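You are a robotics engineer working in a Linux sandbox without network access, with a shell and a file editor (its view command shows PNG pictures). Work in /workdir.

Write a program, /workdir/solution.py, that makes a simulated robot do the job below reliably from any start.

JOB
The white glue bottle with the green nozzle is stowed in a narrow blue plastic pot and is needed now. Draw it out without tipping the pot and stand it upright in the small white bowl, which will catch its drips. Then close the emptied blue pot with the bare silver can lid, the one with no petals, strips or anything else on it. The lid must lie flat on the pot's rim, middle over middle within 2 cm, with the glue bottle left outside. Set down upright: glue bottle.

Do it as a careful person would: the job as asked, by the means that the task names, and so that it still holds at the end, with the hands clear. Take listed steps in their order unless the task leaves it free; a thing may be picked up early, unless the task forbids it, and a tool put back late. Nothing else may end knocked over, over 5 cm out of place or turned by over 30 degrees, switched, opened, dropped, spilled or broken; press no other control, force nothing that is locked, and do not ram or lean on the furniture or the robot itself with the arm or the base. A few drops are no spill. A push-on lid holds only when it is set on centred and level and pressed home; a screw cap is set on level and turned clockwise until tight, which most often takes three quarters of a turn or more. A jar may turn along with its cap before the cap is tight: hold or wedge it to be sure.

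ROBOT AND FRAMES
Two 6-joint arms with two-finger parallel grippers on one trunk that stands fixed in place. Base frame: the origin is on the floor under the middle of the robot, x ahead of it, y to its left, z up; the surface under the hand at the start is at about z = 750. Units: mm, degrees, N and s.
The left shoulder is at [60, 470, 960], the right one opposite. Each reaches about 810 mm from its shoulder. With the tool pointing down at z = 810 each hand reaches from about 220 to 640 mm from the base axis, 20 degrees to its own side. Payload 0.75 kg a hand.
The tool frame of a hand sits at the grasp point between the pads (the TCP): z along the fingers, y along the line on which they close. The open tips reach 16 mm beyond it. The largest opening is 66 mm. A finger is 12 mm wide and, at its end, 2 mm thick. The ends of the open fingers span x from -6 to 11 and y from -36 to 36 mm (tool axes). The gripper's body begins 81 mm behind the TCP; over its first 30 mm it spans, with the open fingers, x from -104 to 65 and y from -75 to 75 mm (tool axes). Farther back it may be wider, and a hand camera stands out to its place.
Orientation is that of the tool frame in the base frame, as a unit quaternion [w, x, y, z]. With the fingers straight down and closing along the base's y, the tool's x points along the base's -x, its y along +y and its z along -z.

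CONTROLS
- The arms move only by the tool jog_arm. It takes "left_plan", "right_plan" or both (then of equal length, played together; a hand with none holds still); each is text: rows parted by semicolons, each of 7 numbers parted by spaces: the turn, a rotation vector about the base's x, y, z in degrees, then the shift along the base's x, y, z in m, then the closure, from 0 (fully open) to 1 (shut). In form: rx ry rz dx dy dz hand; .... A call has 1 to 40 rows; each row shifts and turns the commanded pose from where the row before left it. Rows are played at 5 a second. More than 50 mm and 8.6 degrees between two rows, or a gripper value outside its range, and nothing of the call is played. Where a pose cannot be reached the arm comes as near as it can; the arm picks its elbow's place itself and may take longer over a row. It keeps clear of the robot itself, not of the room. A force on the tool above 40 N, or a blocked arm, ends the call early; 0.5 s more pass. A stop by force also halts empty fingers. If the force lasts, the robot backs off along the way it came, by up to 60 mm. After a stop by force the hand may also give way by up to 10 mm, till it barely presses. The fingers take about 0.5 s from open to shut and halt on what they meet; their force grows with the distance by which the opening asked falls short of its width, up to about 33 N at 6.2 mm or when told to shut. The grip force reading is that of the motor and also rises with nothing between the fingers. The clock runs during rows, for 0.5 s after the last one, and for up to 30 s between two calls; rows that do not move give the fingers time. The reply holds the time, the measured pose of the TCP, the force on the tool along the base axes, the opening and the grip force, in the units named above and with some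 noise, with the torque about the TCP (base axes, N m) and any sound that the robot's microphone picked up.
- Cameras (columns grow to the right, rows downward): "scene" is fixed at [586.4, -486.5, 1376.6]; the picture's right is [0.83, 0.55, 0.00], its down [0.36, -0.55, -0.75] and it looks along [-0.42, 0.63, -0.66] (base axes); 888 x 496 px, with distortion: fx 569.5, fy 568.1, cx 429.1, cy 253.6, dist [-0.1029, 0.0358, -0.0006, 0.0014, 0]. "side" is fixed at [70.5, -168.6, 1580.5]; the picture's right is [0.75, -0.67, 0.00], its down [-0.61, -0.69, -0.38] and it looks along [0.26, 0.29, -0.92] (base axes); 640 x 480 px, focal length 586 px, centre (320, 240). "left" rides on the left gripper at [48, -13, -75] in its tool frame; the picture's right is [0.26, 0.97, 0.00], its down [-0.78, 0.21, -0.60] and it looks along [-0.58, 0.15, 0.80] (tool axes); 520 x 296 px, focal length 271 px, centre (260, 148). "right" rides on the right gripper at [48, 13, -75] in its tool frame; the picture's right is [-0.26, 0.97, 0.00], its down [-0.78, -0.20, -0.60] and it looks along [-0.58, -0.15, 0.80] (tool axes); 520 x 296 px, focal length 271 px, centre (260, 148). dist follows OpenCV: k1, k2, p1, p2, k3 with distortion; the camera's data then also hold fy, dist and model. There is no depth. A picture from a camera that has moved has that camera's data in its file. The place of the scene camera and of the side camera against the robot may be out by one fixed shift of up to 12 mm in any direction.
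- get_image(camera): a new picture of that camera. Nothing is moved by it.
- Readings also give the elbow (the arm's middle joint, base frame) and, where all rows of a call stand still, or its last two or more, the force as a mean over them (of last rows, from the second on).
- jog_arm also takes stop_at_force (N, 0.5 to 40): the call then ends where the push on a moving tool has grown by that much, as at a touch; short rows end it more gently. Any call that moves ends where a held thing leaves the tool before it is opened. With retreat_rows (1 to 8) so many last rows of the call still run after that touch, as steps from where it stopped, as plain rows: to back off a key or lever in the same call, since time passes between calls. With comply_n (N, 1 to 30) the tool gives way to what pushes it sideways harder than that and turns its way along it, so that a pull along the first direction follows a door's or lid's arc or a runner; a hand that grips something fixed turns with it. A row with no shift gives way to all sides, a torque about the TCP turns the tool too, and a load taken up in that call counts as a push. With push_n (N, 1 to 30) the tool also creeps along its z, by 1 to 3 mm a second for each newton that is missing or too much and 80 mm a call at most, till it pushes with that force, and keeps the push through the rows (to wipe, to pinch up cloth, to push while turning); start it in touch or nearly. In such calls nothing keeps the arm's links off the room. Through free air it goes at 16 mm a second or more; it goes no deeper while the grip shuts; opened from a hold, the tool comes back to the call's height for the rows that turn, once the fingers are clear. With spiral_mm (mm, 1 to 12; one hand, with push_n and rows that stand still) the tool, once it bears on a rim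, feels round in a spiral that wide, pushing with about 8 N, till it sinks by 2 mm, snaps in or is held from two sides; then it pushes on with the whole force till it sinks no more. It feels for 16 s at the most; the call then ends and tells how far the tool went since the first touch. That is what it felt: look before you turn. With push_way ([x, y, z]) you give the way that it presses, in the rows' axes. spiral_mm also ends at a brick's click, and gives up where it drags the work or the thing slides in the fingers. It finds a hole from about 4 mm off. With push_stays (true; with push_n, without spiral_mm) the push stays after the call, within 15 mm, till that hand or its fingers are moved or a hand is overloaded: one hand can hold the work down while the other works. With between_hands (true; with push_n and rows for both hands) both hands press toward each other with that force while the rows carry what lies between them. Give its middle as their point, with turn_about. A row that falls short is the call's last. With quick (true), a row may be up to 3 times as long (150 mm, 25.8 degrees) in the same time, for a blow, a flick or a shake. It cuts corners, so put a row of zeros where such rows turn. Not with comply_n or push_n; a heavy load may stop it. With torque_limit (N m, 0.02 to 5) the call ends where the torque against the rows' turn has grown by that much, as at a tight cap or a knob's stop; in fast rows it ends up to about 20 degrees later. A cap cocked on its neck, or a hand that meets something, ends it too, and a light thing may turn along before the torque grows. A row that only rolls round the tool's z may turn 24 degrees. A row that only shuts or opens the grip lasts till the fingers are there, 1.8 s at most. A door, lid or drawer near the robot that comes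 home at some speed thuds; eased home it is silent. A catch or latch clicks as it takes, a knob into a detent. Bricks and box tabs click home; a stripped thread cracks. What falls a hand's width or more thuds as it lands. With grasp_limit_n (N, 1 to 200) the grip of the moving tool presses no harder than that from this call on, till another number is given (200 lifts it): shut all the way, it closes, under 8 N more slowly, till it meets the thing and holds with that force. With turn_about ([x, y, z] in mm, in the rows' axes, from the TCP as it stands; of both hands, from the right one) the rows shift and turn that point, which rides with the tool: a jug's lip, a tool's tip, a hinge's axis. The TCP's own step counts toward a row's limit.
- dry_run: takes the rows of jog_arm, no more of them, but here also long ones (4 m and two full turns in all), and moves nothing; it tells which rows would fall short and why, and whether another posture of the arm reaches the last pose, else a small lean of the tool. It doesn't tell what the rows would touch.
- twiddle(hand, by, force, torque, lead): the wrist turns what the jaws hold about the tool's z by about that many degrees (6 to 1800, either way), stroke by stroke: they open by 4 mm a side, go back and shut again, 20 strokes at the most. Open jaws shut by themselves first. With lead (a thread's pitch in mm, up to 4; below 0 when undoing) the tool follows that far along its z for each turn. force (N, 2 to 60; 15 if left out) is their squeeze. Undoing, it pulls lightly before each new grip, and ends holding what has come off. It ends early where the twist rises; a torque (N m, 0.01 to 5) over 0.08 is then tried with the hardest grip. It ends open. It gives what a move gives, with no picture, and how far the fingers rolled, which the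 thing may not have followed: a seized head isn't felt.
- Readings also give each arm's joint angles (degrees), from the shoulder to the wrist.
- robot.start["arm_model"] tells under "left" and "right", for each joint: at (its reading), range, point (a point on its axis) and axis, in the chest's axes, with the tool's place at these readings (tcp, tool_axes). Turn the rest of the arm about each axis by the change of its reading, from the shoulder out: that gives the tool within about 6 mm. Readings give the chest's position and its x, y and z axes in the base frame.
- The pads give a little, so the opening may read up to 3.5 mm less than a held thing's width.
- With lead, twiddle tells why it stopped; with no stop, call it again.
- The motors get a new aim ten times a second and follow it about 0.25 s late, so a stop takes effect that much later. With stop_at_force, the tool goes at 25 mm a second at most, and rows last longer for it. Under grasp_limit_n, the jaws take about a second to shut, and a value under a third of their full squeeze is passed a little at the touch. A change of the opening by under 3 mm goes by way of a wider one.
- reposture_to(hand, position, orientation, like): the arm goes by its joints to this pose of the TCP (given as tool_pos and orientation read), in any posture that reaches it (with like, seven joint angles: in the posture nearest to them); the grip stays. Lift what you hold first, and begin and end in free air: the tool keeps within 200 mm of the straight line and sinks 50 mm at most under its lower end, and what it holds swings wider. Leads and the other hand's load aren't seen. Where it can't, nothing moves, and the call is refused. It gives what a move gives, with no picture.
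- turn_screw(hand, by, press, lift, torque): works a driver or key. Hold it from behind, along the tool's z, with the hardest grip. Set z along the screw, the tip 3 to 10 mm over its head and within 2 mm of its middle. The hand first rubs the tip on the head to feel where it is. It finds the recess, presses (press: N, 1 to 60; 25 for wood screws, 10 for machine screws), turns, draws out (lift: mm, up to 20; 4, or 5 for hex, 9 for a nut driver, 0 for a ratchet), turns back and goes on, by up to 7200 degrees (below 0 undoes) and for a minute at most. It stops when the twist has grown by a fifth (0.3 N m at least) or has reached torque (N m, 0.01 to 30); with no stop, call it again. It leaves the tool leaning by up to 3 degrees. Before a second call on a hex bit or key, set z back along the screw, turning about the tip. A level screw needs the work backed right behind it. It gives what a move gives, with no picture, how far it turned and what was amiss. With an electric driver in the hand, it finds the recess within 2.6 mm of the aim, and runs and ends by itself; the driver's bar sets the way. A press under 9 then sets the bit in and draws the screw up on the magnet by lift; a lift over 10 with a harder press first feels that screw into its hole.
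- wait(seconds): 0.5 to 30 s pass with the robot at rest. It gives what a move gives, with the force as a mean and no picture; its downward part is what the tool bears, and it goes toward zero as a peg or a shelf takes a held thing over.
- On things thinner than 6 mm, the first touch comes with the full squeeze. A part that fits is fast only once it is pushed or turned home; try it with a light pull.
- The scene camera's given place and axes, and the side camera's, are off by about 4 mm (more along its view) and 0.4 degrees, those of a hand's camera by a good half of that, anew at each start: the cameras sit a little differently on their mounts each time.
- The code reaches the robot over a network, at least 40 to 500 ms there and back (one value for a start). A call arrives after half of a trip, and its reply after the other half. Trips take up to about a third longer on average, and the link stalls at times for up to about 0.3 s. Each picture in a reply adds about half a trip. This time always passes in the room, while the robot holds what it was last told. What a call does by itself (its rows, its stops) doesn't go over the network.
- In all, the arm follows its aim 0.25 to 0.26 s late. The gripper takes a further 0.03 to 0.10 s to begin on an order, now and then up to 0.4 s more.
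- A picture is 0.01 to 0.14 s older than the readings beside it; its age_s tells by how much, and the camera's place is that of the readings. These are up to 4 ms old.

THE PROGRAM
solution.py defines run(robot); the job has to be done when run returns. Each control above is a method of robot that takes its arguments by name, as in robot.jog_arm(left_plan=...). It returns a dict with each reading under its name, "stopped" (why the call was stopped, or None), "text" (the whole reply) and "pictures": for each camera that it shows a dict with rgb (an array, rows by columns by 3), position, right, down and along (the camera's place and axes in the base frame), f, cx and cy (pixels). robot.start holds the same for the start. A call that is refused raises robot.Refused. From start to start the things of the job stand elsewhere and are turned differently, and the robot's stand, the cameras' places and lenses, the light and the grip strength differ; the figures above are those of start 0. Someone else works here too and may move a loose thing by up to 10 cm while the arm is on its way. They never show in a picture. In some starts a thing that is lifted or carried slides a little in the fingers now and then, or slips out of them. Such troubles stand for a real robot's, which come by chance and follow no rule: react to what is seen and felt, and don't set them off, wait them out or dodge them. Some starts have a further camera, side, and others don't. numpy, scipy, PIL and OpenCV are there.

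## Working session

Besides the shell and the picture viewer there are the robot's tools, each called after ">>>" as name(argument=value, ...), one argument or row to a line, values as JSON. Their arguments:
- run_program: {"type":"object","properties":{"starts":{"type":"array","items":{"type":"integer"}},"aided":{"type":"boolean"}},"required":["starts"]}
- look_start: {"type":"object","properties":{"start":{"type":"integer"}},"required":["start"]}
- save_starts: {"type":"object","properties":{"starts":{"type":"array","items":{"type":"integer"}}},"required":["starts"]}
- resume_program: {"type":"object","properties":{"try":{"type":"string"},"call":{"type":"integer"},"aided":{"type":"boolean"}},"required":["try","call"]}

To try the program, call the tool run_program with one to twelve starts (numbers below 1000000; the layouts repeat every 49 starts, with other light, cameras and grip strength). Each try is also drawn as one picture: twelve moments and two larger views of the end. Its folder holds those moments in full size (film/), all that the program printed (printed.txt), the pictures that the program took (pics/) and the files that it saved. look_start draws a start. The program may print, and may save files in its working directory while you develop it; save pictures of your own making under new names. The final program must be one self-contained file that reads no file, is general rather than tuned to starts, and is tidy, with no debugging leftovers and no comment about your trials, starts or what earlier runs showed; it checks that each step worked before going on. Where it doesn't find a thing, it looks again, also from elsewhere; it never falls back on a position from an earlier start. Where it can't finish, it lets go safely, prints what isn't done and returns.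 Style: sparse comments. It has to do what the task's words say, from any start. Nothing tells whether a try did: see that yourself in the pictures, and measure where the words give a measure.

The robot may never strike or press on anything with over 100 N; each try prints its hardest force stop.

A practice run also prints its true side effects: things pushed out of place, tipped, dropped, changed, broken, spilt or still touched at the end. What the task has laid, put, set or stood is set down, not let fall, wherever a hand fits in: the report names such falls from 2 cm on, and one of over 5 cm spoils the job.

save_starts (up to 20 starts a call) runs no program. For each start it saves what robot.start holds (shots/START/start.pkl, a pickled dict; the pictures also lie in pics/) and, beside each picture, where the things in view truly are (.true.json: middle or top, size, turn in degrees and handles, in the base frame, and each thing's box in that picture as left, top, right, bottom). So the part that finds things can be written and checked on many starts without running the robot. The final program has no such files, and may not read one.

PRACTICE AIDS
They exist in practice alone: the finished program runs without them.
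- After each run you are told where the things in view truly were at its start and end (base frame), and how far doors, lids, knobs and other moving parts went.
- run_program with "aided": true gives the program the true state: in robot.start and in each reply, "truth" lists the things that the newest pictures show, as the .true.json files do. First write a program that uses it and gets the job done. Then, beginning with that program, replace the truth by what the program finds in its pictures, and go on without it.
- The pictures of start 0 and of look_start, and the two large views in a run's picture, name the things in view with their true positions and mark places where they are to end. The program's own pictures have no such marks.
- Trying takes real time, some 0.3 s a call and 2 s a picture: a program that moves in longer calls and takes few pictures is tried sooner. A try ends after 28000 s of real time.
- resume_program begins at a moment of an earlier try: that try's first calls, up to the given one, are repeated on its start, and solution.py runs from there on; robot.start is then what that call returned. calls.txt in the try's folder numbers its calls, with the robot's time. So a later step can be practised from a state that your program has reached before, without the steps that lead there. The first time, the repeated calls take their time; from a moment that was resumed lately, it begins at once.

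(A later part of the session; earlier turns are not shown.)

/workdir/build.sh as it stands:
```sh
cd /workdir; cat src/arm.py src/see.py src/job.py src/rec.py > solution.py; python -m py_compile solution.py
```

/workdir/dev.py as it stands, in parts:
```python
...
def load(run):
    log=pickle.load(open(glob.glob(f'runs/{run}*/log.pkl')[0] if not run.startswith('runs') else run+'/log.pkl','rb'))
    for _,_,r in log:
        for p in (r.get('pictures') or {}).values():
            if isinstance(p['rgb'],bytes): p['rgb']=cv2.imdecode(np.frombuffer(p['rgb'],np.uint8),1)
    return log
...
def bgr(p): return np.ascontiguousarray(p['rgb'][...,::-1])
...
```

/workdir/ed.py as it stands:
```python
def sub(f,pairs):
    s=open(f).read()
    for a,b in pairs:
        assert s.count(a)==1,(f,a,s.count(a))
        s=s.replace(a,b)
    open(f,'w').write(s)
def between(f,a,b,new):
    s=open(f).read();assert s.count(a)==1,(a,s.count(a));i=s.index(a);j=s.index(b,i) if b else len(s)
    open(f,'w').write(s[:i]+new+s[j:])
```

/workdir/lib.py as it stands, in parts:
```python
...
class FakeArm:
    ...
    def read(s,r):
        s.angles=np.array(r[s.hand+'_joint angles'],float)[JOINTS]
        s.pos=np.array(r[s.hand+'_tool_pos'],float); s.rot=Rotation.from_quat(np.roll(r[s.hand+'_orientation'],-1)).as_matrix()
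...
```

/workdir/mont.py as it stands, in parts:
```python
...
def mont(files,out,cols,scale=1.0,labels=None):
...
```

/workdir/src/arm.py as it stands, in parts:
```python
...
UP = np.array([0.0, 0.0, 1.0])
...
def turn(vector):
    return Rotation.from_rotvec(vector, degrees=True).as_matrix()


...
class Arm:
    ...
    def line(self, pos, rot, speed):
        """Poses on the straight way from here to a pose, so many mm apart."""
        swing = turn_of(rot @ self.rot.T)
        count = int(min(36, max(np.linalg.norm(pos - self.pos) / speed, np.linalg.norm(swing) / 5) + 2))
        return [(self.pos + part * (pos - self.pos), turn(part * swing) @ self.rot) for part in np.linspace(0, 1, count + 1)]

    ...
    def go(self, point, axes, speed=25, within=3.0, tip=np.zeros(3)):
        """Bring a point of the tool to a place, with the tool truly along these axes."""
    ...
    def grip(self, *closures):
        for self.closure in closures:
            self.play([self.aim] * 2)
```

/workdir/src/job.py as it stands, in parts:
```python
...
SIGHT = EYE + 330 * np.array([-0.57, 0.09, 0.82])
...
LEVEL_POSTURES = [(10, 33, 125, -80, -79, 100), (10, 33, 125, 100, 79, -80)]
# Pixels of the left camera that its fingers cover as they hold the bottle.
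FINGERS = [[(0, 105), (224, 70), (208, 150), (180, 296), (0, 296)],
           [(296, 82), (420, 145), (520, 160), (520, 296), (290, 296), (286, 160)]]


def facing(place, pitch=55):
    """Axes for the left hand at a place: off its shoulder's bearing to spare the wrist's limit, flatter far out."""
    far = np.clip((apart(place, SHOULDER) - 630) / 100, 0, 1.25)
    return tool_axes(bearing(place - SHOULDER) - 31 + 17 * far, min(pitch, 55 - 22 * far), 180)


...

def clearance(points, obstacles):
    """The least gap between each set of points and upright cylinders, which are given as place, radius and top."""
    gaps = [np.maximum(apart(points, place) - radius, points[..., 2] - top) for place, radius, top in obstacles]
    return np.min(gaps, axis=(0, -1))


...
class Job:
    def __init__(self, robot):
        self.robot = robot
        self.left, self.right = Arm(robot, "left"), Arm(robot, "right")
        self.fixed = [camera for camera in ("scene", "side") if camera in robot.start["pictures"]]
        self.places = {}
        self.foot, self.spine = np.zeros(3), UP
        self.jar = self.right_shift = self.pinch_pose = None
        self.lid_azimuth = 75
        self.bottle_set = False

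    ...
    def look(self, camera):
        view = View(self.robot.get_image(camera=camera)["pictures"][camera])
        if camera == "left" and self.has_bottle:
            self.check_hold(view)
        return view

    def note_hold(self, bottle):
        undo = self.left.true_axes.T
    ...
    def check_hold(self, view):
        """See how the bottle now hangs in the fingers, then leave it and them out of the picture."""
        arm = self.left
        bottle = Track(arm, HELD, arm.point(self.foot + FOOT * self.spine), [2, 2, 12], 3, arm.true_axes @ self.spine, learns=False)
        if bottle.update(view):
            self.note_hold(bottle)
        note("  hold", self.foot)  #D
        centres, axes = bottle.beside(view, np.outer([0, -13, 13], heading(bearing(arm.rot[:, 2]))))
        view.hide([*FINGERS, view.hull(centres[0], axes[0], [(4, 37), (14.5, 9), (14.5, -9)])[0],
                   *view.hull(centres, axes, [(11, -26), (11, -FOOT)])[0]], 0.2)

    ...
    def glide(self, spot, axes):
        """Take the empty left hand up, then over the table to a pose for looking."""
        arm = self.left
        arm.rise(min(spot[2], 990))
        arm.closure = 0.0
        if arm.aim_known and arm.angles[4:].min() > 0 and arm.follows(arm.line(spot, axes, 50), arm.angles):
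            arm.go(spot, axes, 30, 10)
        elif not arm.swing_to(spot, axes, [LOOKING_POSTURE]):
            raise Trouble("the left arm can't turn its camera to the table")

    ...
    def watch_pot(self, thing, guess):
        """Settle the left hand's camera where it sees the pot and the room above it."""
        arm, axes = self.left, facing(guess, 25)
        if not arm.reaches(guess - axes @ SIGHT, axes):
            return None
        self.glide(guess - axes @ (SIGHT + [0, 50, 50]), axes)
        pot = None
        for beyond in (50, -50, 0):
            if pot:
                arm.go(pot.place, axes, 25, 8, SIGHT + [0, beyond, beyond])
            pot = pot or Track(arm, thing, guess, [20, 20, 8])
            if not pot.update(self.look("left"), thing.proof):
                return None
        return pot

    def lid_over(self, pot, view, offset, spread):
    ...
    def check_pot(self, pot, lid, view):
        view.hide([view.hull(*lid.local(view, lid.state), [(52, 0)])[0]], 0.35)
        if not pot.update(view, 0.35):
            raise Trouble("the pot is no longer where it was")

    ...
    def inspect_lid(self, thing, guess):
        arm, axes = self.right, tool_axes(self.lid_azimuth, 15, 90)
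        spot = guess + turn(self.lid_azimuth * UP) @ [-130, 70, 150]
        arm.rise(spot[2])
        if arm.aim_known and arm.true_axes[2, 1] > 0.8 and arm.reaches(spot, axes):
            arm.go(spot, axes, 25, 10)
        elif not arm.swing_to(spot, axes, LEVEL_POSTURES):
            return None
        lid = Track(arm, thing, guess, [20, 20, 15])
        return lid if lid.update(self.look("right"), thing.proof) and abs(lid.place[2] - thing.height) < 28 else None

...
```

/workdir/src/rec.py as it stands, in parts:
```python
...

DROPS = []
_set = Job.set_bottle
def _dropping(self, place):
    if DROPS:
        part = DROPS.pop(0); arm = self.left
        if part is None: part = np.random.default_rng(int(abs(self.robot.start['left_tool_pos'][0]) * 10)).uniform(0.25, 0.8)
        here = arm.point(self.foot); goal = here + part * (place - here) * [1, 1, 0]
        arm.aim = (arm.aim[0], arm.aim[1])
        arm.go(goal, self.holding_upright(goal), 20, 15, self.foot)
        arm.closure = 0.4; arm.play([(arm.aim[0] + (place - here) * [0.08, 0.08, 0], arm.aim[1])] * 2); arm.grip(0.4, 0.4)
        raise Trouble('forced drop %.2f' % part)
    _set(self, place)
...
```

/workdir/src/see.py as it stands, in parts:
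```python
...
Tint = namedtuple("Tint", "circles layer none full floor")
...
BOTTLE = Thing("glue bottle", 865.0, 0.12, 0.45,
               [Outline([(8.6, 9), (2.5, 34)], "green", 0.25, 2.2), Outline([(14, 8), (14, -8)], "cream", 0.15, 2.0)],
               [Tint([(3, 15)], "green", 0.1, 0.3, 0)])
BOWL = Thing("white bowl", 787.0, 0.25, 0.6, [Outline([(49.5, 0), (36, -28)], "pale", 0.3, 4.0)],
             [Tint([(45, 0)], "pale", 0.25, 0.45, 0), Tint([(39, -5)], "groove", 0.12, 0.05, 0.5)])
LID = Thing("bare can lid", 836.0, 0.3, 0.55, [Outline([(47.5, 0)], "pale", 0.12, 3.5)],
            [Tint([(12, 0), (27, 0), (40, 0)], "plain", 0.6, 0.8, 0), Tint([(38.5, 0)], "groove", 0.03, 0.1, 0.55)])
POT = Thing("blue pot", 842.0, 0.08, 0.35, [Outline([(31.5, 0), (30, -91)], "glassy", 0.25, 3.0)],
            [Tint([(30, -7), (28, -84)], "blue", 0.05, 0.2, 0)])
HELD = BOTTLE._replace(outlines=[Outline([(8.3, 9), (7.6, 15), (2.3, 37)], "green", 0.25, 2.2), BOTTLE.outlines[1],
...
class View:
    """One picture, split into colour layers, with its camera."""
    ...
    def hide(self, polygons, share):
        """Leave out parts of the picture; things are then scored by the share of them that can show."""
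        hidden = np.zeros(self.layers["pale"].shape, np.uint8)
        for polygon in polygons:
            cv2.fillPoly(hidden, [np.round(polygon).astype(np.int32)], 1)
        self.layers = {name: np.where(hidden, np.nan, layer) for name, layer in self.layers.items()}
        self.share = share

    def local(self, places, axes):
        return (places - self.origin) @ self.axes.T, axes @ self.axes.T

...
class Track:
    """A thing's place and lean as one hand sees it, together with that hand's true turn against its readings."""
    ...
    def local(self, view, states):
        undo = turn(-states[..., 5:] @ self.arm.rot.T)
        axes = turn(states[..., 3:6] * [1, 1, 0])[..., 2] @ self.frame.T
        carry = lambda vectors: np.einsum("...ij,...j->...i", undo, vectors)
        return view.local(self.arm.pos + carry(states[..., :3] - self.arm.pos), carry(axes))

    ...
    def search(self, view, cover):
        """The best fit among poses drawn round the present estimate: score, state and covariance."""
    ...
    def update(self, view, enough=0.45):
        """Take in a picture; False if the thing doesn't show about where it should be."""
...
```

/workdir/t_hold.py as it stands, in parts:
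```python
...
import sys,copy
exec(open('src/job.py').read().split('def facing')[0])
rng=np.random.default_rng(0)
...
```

View /workdir/v/a.png

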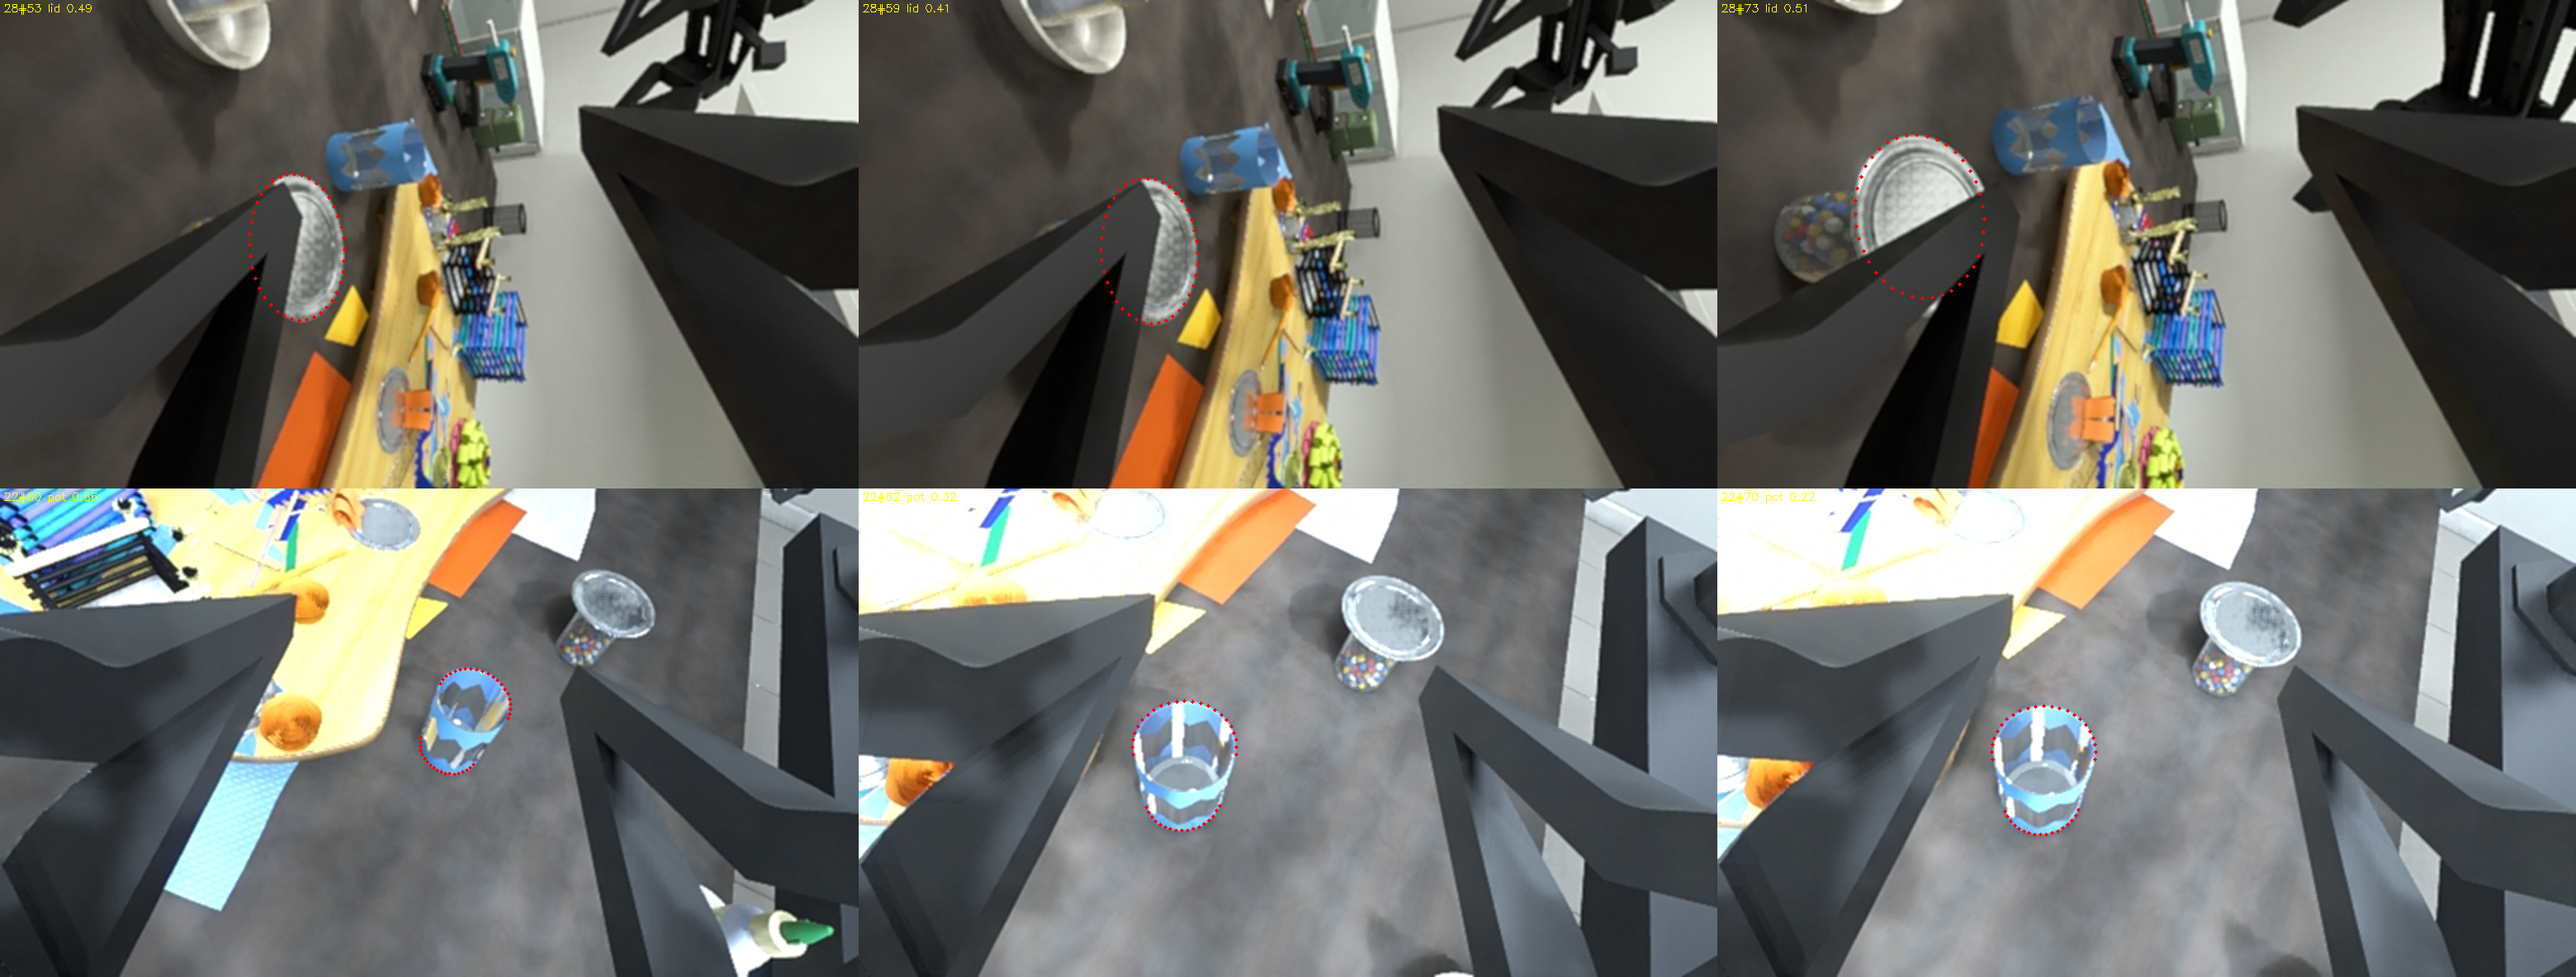

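```bash
cd /workdir && cat lib.py | head -60; cat > t_fing.py <<'E'
from lib import *
import glob
# median picture per camera and width, over many runs
acc={}
for run in sorted(glob.glob('runs/02[01]*')):
    log=load(run)
    for i,(n,k,r) in enumerate(log):
        if n=='get_image' and k['camera'] in('left','right'):
            rd=next(r for n,_,r in log[i::-1] if 'left_tool_pos' in r);cam=k['camera']
            w=round(rd[cam+'_width']/3)*3
            acc.setdefault((cam,w),[]).append(bgr(r['pictures'][cam]))
ims=[];labs=[]
for key in sorted(acc):
    a=np.array(acc[key]);print(key,len(a))
    if len(a)>5:
        m=np.percentile(a.max(3),80,axis=0).astype(np.uint8);np.save('v/f_%s_%d.npy'%key,m)
        im=cv2.cvtColor(cv2.resize(m,None,fx=2,fy=2),cv2.COLOR_GRAY2BGR)
        for x in range(0,520,40): cv2.line(im,(2*x,0),(2*x,592),(0,160,0),1);cv2.putText(im,str(x),(2*x+2,40),0,.45,(0,0,255),1)
        for y in range(0,296,40): cv2.line(im,(0,2*y),(1040,2*y),(0,160,0),1);cv2.putText(im,str(y),(2,2*y+14),0,.45,(0,0,255),1)
        ims.append(im);labs.append(str(key))
mont(ims,'v/a.png',2,1,labs)
E
python t_fing.py
```

```text
import os
from dev import *
exec(''.join(x for f in ('arm','see') for x in open(f'src/{f}.py') if '#D' not in x or 'self.score' in x))
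NAMES={'glue bottle':'glue bottle collar','white bowl':'bowl','bare can lid':'bare can lid','blue pot':'plastic pot'}
class FakeArm:
    def __init__(s,hand): s.hand=hand; s.skew=np.zeros(3); s.skew_doubt=3.0; s.skew_posture=np.zeros(6)
    skew_drift=Arm.skew_drift
    @property
    def true_axes(s): return s.rot@turn(s.skew)
    def read(s,r):
        s.angles=np.array(r[s.hand+'_joint angles'],float)[JOINTS]
        s.pos=np.array(r[s.hand+'_tool_pos'],float); s.rot=Rotation.from_quat(np.roll(r[s.hand+'_orientation'],-1)).as_matrix()
def overlay(p,v,tr,state=None,col=(0,0,255),k=2):
    im=cv2.resize(bgr(p),None,fx=k,fy=k,interpolation=cv2.INTER_CUBIC)
    c,a=tr.local(v,tr.state if state is None else state)
    for o in tr.thing.outlines:
        for q in v.hull(c,a,o.circles)[0]:
            if np.isfinite(q).all() and np.abs(q).max()<2000: cv2.circle(im,tuple(np.round((q+.5)*k-.5).astype(int)),1,col,-1)
    return im
('left', 24) 4
('left', 27) 33
('left', 42) 32
('left', 66) 178
('right', 33) 32
('right', 66) 15
```

View /workdir/v/a.png

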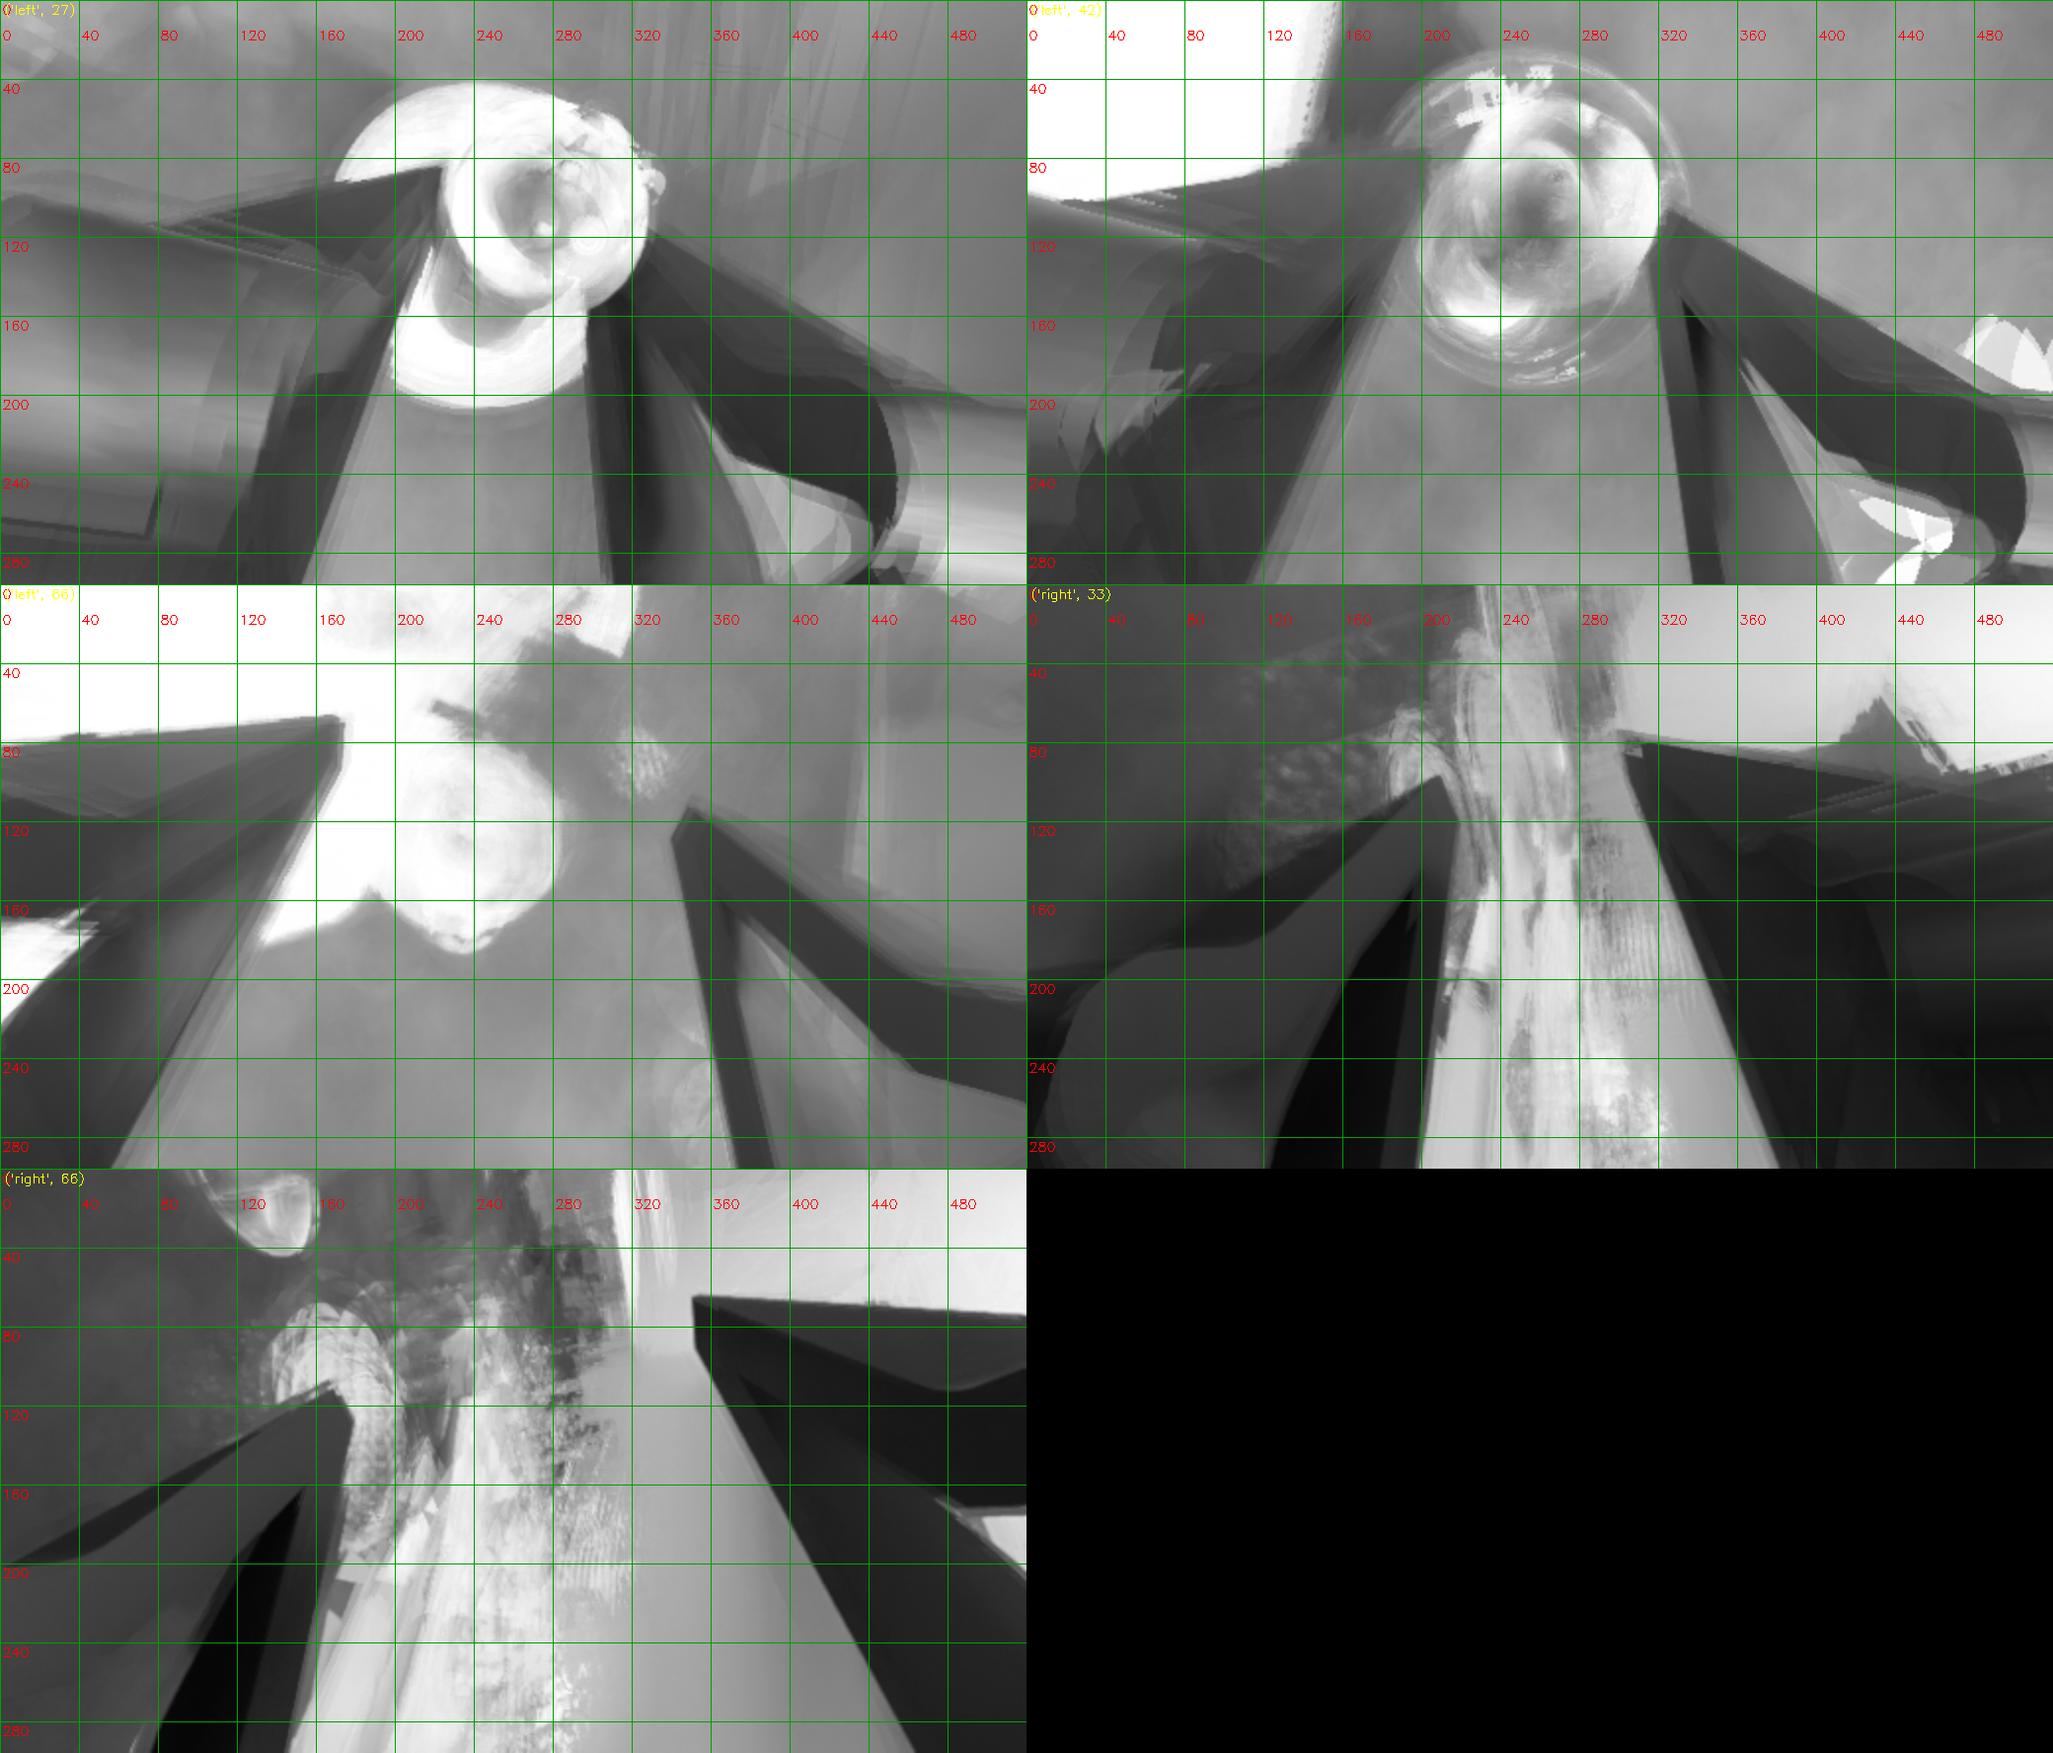

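```bash
cd /workdir && python - <<'E'
from ed import *
sub('src/job.py',[("""# Pixels of the left camera that its fingers cover as they hold the bottle.
FINGERS = [[(0, 105), (224, 70), (208, 150), (180, 296), (0, 296)],
           [(296, 82), (420, 145), (520, 160), (520, 296), (290, 296), (286, 160)]]
""","""# Pixels of the left camera that its two fingers cover when open and when shut; the right camera is its mirror image.
FINGERS = np.array([[[(-9, 76), (177, 61), (177, 93), (55, 305), (-9, 305)],
                     [(347, 106), (335, 128), (370, 305), (640, 305), (560, 215)]],
                    [[(-9, 118), (262, 84), (258, 112), (218, 305), (-9, 305)],
                     [(274, 82), (263, 110), (266, 305), (640, 305), (560, 215)]]])
"""),
("""def clearance(""","""def fingers(arm):
    outlines = FINGERS[1] + (FINGERS[0] - FINGERS[1]) * arm.width / 66
    return [260, 0] + (outlines - [260, 0]) * [arm.side, 1]


def clearance("""),
("""            self.check_hold(view)
        return view""","""            self.check_hold(view)
        elif camera not in self.fixed:
            view.hide(fingers(getattr(self, camera)), 0.6)
        return view"""),
("view.hide([*FINGERS, ","view.hide([*fingers(arm), ")])
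E
cat > t_mask.py <<'E'
from lib import *
import glob,sys
src=open('src/job.py').read()
exec(src[src.index('# Pixels of the left'):src.index('def facing')]);exec(src[src.index('def fingers'):src.index('def clearance')])
TH={t.name:t for t in (BOTTLE,BOWL,LID,POT)}
np.set_printoptions(precision=2,suppress=True,linewidth=200)
res={};fs=set()
for run in sorted(glob.glob('runs/02[01]*')):
    log=load(run)
    for i,(n,k,r) in enumerate(log):
        if n!='get_image' or k['camera'] not in('left','right'): continue
        rd=next(r for n,_,r in log[i::-1] if 'left_tool_pos' in r);cam=k['camera'];p=r['pictures'][cam];fs.add(round(p['f']))
        arm=FakeArm(cam);arm.read(rd);arm.width=rd[cam+'_width'];arm.side=1 if cam=='left' else -1
        if cam=='left' and arm.width<30: continue
        for name,state,score in r.get('fits',[])[:1]:
            out=[]
            for m in(0,1):
                v=View(p)
                if m: v.hide(fingers(arm),0.6)
                tr=Track(arm,TH[name],state[:3],2.5,learns=False);tr.state=state.copy()
                s,st,_=tr.search(v,tr.cover);out.append((s,st))
            res.setdefault((cam,name,round(arm.width/10)),[]).append(np.r_[out[0][0],out[1][0],(out[1][1]-out[0][1])[:3]@arm.rot])
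print(fs)
for k,a in res.items():
    a=np.array(a);print(k,len(a),'min',a[:,:2].min(0),'med',np.median(a[:,:2],0),'shift mean',a[:,2:].mean(0),'max',np.abs(a[:,2:]).max(0))
E
python t_mask.py
```

```text
{271}
('left', 'white bowl', 7) 22 min [0.79 0.79] med [0.86 0.86] shift mean [-0.  0.  0.] max [0.04 0.07 0.04]
('left', 'glue bottle', 7) 46 min [0.47 0.47] med [0.63 0.63] shift mean [0. 0. 0.] max [0. 0. 0.]
('left', 'glue bottle', 4) 32 min [0.5 0.5] med [0.71 0.69] shift mean [-0.    0.    0.01] max [0.04 0.04 0.18]
('right', 'bare can lid', 7) 15 min [0.32 0.51] med [0.66 0.92] shift mean [ 0.05  0.02 -0.05] max [0.78 0.31 0.34]
('left', 'blue pot', 7) 31 min [0.22 0.22] med [0.63 0.63] shift mean [0. 0. 0.] max [0. 0. 0.]
('right', 'bare can lid', 3) 32 min [0.5  0.71] med [0.62 0.83] shift mean [-0.    0.01 -0.04] max [0.05 0.13 0.42]
('left', 'bare can lid', 7) 52 min [0.63 0.63] med [0.81 0.81] shift mean [0. 0. 0.] max [0. 0. 0.]
```

```bash
cd /workdir && cat > t_pot3.py <<'E'
from lib import *
import glob,sys
np.set_printoptions(precision=2,suppress=True,linewidth=200)
for run in sorted(glob.glob('runs/02[01]*')+glob.glob('runs/017_start3')):
    log=load(run);row=[]
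    for i,(n,k,r) in enumerate(log):
        for name,state,score in r.get('fits',[])[:1]:
            if name!=POT.name: continue
            rd=next(r for n,_,r in log[i::-1] if 'left_tool_pos' in r);arm=FakeArm('left');arm.read(rd);v=View(r['pictures']['left'])
            tr=Track(arm,POT,state[:3],2.5);c,a=tr.local(v,state[None])
            e=v.score(POT._replace(tints=[]),c,a)[0]
            alt=[v.score(POT._replace(tints=[t]),c,a)[0]/e for t in (Tint([(30,-7),(28,-84)],'blue',.05,.2,0),Tint([(30,-7),(28,-84)],'blue',.03,.12,0),Tint([(30,-7),(30,-14)],'blue',.03,.12,0))]
            row.append('%.2f:%.2f/%.2f/%.2f'%(e,*alt))
    print(run[-11:],*row[:4])
E
python t_pot3.py; sed -n 28,36p runs/020_start16/notes.txt | cut -c1-130
```

```text
/017_start3 0.91:0.77/0.85/0.85 0.85:0.89/0.98/1.00 0.87:0.82/0.91/0.81
020_start16 0.90:0.81/0.88/0.91 0.76:0.50/0.65/0.63 0.86:0.61/0.72/0.80
020_start24 0.83:0.66/0.73/0.70 0.78:0.64/0.81/0.72 0.86:0.67/0.78/0.85
021_start15 0.88:0.86/0.88/0.90 0.78:0.70/0.83/0.72 0.87:0.85/0.96/0.97
021_start21 0.86:0.76/0.85/0.84 0.79:0.79/0.90/0.85 0.91:0.69/0.79/0.81
021_start22 0.89:0.74/0.80/0.80 0.64:0.49/0.60/0.48 0.88:0.72/0.78/0.73 0.49:0.46/0.55/0.48
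021_start25 0.92:0.83/0.87/0.90 0.82:0.66/0.73/0.67 0.81:0.59/0.71/0.70
021_start26 0.92:0.86/0.90/0.90 0.83:0.70/0.83/0.83 0.92:0.77/0.85/0.90
021_start27 0.87:0.78/0.84/0.85 0.80:0.73/0.84/0.77 0.89:0.80/0.89/0.90
021_start28
/021_start3 0.91:0.85/0.90/0.90 0.86:0.86/0.98/0.95 0.87:0.86/0.90/0.80
#24       TRUE plastic pot [465.0, -2.0, 796.0] tilt 0 yaw -90.0
#24       STOP 24 stopped in row 15 (left hand): the held thing left the tool; the commanded pose is now the measured one
#24 TROUBLE the left hand was stopped on its way
#27   see left white bowl 0.45 [267.5 -11.4 790.1   0.    0.   -1.1  -0.2   1. ] way 0
#27 guess white bowl [274. -12. 787.] failed
#32 survey white bowl [274. -12. 787.] 1.54
#34   see left white bowl 0.85 [267.  -11.1 790.4  -0.    0.   -1.2  -0.3   1. ] way 0
#36   see left white bowl 0.85 [269.3 -10.  789.9  -0.    0.   -1.1  -0.5   1.6] way 24
#36   miss [-1.7 -1.1  1.9]
```

```bash
cd /workdir && python - <<'E'
from ed import *
sub('src/see.py',[('"blue", 0.05, 0.2, 0)','"blue", 0.03, 0.13, 0)')])
sub('src/job.py',[("""        arm.closure = 0.0
        if arm.aim_known""","""        if arm.closure:
            arm.grip(0)
        if arm.aim_known"""),
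("""        pot = None
        for beyond in (50, -50, 0):
            if pot:
                arm.go(pot.place, axes, 25, 8, SIGHT + [0, beyond, beyond])
            pot = pot or Track(arm, thing, guess, [20, 20, 8])
            if not pot.update(self.look("left"), thing.proof):
                return None
        return pot
""","""        pot = Track(arm, thing, guess, [20, 20, 8])
        if not pot.update(self.look("left"), thing.proof):
            return None
        for beyond in (-50, 0):
            arm.go(pot.place, axes, 25, 8, SIGHT + [0, beyond, beyond])
            if not pot.update(self.look("left"), 0.25):
                return None
        return pot
"""),
("if not pot.update(view, 0.35):","if not pot.update(view, 0.25):"),
("""        spot = guess + turn(self.lid_azimuth * UP) @ [-130, 70, 150]""","""        spot = guess + turn(self.lid_azimuth * UP) @ [-140, 70, 130]"""),
])
sub('src/rec.py',[("DROPS = []","DROPS = [None]")])
E
sh build.sh
```

```text
(no output)
```

>>> run_program(
  starts=[28,29,30],
  aided=true,
)

```text
start 28: the program ran to its end; ended at 625 s after 152 calls; force stops 0; side effects: glue bottle tipped; glue bottle was dropped, not set down; picture: runs/022_start28/film.png
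truly, at the start (base frame, mm): glue bottle middle [470.0, 90.0, 812.0], turned -90.0 degrees; bead bowl top [260.0, 25.0, 757.0], turned 102.0 degrees; bare can lid middle [380.0, -110.0, 836.0], turned -90.0 degrees; plastic pot middle [470.0, 90.0, 796.0], turned -90.0 degrees; glue nozzle middle [470.0, 90.0, 883.0], turned to 180.0 degrees (shut 0.0, open 180.0); glue bottle collar middle [470.0, 90.0, 865.0], turned -90.0 degrees; bead jar middle [380.0, -110.0, 792.0], turned -90.0 degrees; bowl middle [260.0, 25.0, 769.0], turned 102.0 degrees; paper rose middle [601.0, 170.0, 802.0], turned -90.0 degrees; hot glue stick middle [531.0, 438.0, 884.0], slid to 0.0 (shut 0.0, open 44.0); paper scrap middle [624.0, 200.0, 790.0]; glue gun switch middle [570.0, 445.0, 907.0], slid to 0.0 (shut 0.0, open 12.0); paper scrap middle [642.0, 175.0, 790.0]; tassel stand middle [672.0, 167.0, 838.0], turned -90.0 degrees; paper sheet middle [583.0, -49.0, 750.0]; paper sheet middle [570.0, -220.0, 751.0]
truly, at the end (base frame, mm): glue bottle middle [361.0, -75.0, 764.0], turned 99.0 degrees; bead bowl top [260.0, 25.0, 757.0], turned 102.0 degrees; bare can lid middle [476.0, -211.0, 751.0], turned 157.0 degrees; plastic pot middle [470.0, 90.0, 796.0], turned -90.0 degrees; bead jar middle [390.0, -126.0, 792.0], turned -81.0 degrees; glue bottle collar middle [309.0, -83.0, 764.0], turned 99.0 degrees; glue nozzle middle [291.0, -86.0, 764.0], turned to 179.9 degrees (shut 0.0, open 180.0); bowl middle [260.0, 25.0, 769.0], turned 102.0 degrees; paper sheet middle [583.0, -49.0, 750.0]; paper sheet middle [570.0, -215.0, 751.0]; can lid with two petals middle [660.0, -119.0, 791.0], turned -90.0 degrees; paper rose middle [666.0, 46.0, 801.0], turned -90.0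 degrees; paper rose middle [601.0, 170.0, 802.0], turned -90.0 degrees; paper petal middle [694.0, -94.0, 801.0]; paper petal middle [703.0, -116.0, 802.0]; ruler middle [685.0, -204.0, 791.0], turned -121.0 degrees
truly, parts that move: glue nozzle turns from 0 (shut) to 180 (open) degrees: 180 at the start, 179.9 to 180 on the way, 179.9 at the end; hot glue stick slides from 0 (shut) to 44 (open) mm: 0 at the start, 0 to 0 on the way, 0 at the end; glue gun switch slides from 0 (shut) to 12 (open) mm: 0 at the start, 0 to 0 on the way, 0 at the end
Not done: standing the glue bottle in the bowl and closing the pot with the lid (the fallen bottle lies where the hand can't get at it).

start 29: the program ran to its end; ended at 596 s after 255 calls; force stops 0; side effects: glue bottle tipped; glue bottle was dropped, not set down; picture: runs/022_start29/film.png
truly, at the start (base frame, mm): glue bottle middle [520.0, 90.0, 812.0], turned -90.0 degrees; bead bowl top [388.0, 24.0, 757.0], turned 49.0 degrees; bare can lid middle [430.0, -110.0, 836.0], turned -90.0 degrees; plastic pot middle [520.0, 90.0, 796.0], turned -90.0 degrees; bead jar middle [430.0, -110.0, 792.0], turned -90.0 degrees; glue nozzle middle [520.0, 90.0, 883.0], turned to 180.0 degrees (shut 0.0, open 180.0); glue bottle collar middle [520.0, 90.0, 865.0], turned -90.0 degrees; bowl middle [388.0, 24.0, 769.0], turned 49.0 degrees; paper sheet middle [620.0, -220.0, 751.0]; paper rose middle [651.0, 170.0, 802.0], turned -90.0 degrees; paper sheet middle [633.0, -49.0, 750.0]; hot glue stick middle [581.0, 438.0, 884.0], slid to 0.0 (shut 0.0, open 44.0); paper scrap middle [674.0, 200.0, 790.0]; can lid with two petals middle [709.0, -119.0, 791.0], turned -90.0 degrees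; paper scrap middle [692.0, 175.0, 790.0]; tassel stand middle [722.0, 167.0, 838.0], turned -90.0 degrees
truly, at the end (base frame, mm): glue bottle middle [436.0, 202.0, 764.0], turned -20.0 degrees; bead bowl top [388.0, 24.0, 757.0], turned 49.0 degrees; bare can lid middle [430.0, -110.0, 836.0], turned -90.0 degrees; plastic pot middle [552.0, 100.0, 796.0], turned -102.0 degrees; glue bottle collar middle [418.0, 152.0, 764.0], turned -20.0 degrees; glue nozzle middle [412.0, 135.0, 764.0], turned to 180.0 degrees (shut 0.0, open 180.0); bowl middle [388.0, 24.0, 769.0], turned 49.0 degrees; paper rose middle [651.0, 170.0, 802.0], turned -90.0 degrees; paper scrap middle [674.0, 200.0, 790.0]; bead jar middle [430.0, -110.0, 792.0], turned -90.0 degrees; paper scrap middle [692.0, 175.0, 790.0]; tassel stand middle [722.0, 167.0, 838.0], turned -90.0 degrees; hot glue stick middle [581.0, 438.0, 884.0], slid to 0.0 (shut 0.0, open 44.0); paper rose middle [716.0, 46.0, 801.0], turned -90.0 degrees; paper sheet middle [633.0, -49.0, 750.0]; wiping cloth middle [699.0, 253.0, 751.0]
truly, parts that move: glue nozzle turns from 0 (shut) to 180 (open) degrees: 180 at the start, 180 to 180 on the way, 180 at the end; hot glue stick slides from 0 (shut) to 44 (open) mm: 0 at the start, 0 to 0 on the way, 0 at the end; glue gun switch slides from 0 (shut) to 12 (open) mm: 0 at the start, 0 to 0 on the way, 0 at the end
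Not done: standing the glue bottle in the bowl and closing the pot with the lid (the glue bottle was lost from sight).

start 30: the program ran to its end; ended at 594 s after 270 calls; force stops 0; side effects: none; picture: runs/022_start30/film.png
truly, at the start (base frame, mm): glue bottle middle [470.0, -10.0, 812.0], turned -90.0 degrees; bead bowl top [338.0, 125.0, 757.0], turned -174.0 degrees; bare can lid middle [380.0, -210.0, 836.0], turned -90.0 degrees; plastic pot middle [470.0, -10.0, 796.0], turned -90.0 degrees; glue nozzle middle [470.0, -10.0, 883.0], turned to 180.0 degrees (shut 0.0, open 180.0); glue bottle collar middle [470.0, -10.0, 865.0], turned -90.0 degrees; bowl middle [338.0, 125.0, 769.0], turned -174.0 degrees; bead jar middle [380.0, -210.0, 792.0], turned -90.0 degrees; paper rose middle [601.0, 70.0, 802.0], turned -90.0 degrees; hot glue stick middle [531.0, 338.0, 884.0], slid to 0.0 (shut 0.0, open 44.0); paper scrap middle [624.0, 100.0, 790.0]; glue gun switch middle [571.0, 345.0, 907.0], slid to 0.0 (shut 0.0, open 12.0); paper scrap middle [642.0, 75.0, 790.0]; tassel stand middle [672.0, 67.0, 838.0], turned -90.0 degrees; glue gun middle [621.0, 354.0, 838.0], turned 10.0 degrees; wiping cloth middle [649.0, 153.0, 751.0]
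truly, at the end (base frame, mm): glue bottle middle [339.0, 123.0, 815.0], turned -87.0 degrees; bead bowl top [339.0, 124.0, 757.0], turned -173.0 degrees; bare can lid middle [473.0, -17.0, 843.0], turned -65.0 degrees; plastic pot middle [471.0, -9.0, 796.0], turned -90.0 degrees; glue nozzle middle [339.0, 123.0, 886.0], turned to 180.0 degrees (shut 0.0, open 180.0); glue bottle collar middle [339.0, 123.0, 868.0], turned -87.0 degrees; bowl middle [339.0, 124.0, 769.0], turned -173.0 degrees; bead jar middle [380.0, -210.0, 792.0], turned -90.0 degrees; paper rose middle [666.0, -54.0, 801.0], turned -90.0 degrees; paper sheet middle [583.0, -149.0, 750.0]; paper rose middle [601.0, 70.0, 802.0], turned -90.0 degrees; pencil middle [697.0, -90.0, 793.0], turned 68.0 degrees; can lid with two petals middle [659.0, -219.0, 791.0], turned -90.0 degrees; paper petal middle [694.0, -194.0, 801.0]; tassel stand middle [672.0, 67.0, 838.0], turned -90.0 degrees; hot glue stick middle [531.0, 338.0, 884.0], slid to 0.0 (shut 0.0, open 44.0)
truly, parts that move: glue nozzle turns from 0 (shut) to 180 (open) degrees: 180 at the start, 180 to 180 on the way, 180 at the end; hot glue stick slides from 0 (shut) to 44 (open) mm: 0 at the start, 0 to 0 on the way, 0 at the end; glue gun switch slides from 0 (shut) to 12 (open) mm: 0 at the start, 0 to 0 on the way, 0 at the end; glue gun trigger slides from 0 (shut) to 10 (open) mm: -0 at the start, -0 to -0 on the way, -0 at the end
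```

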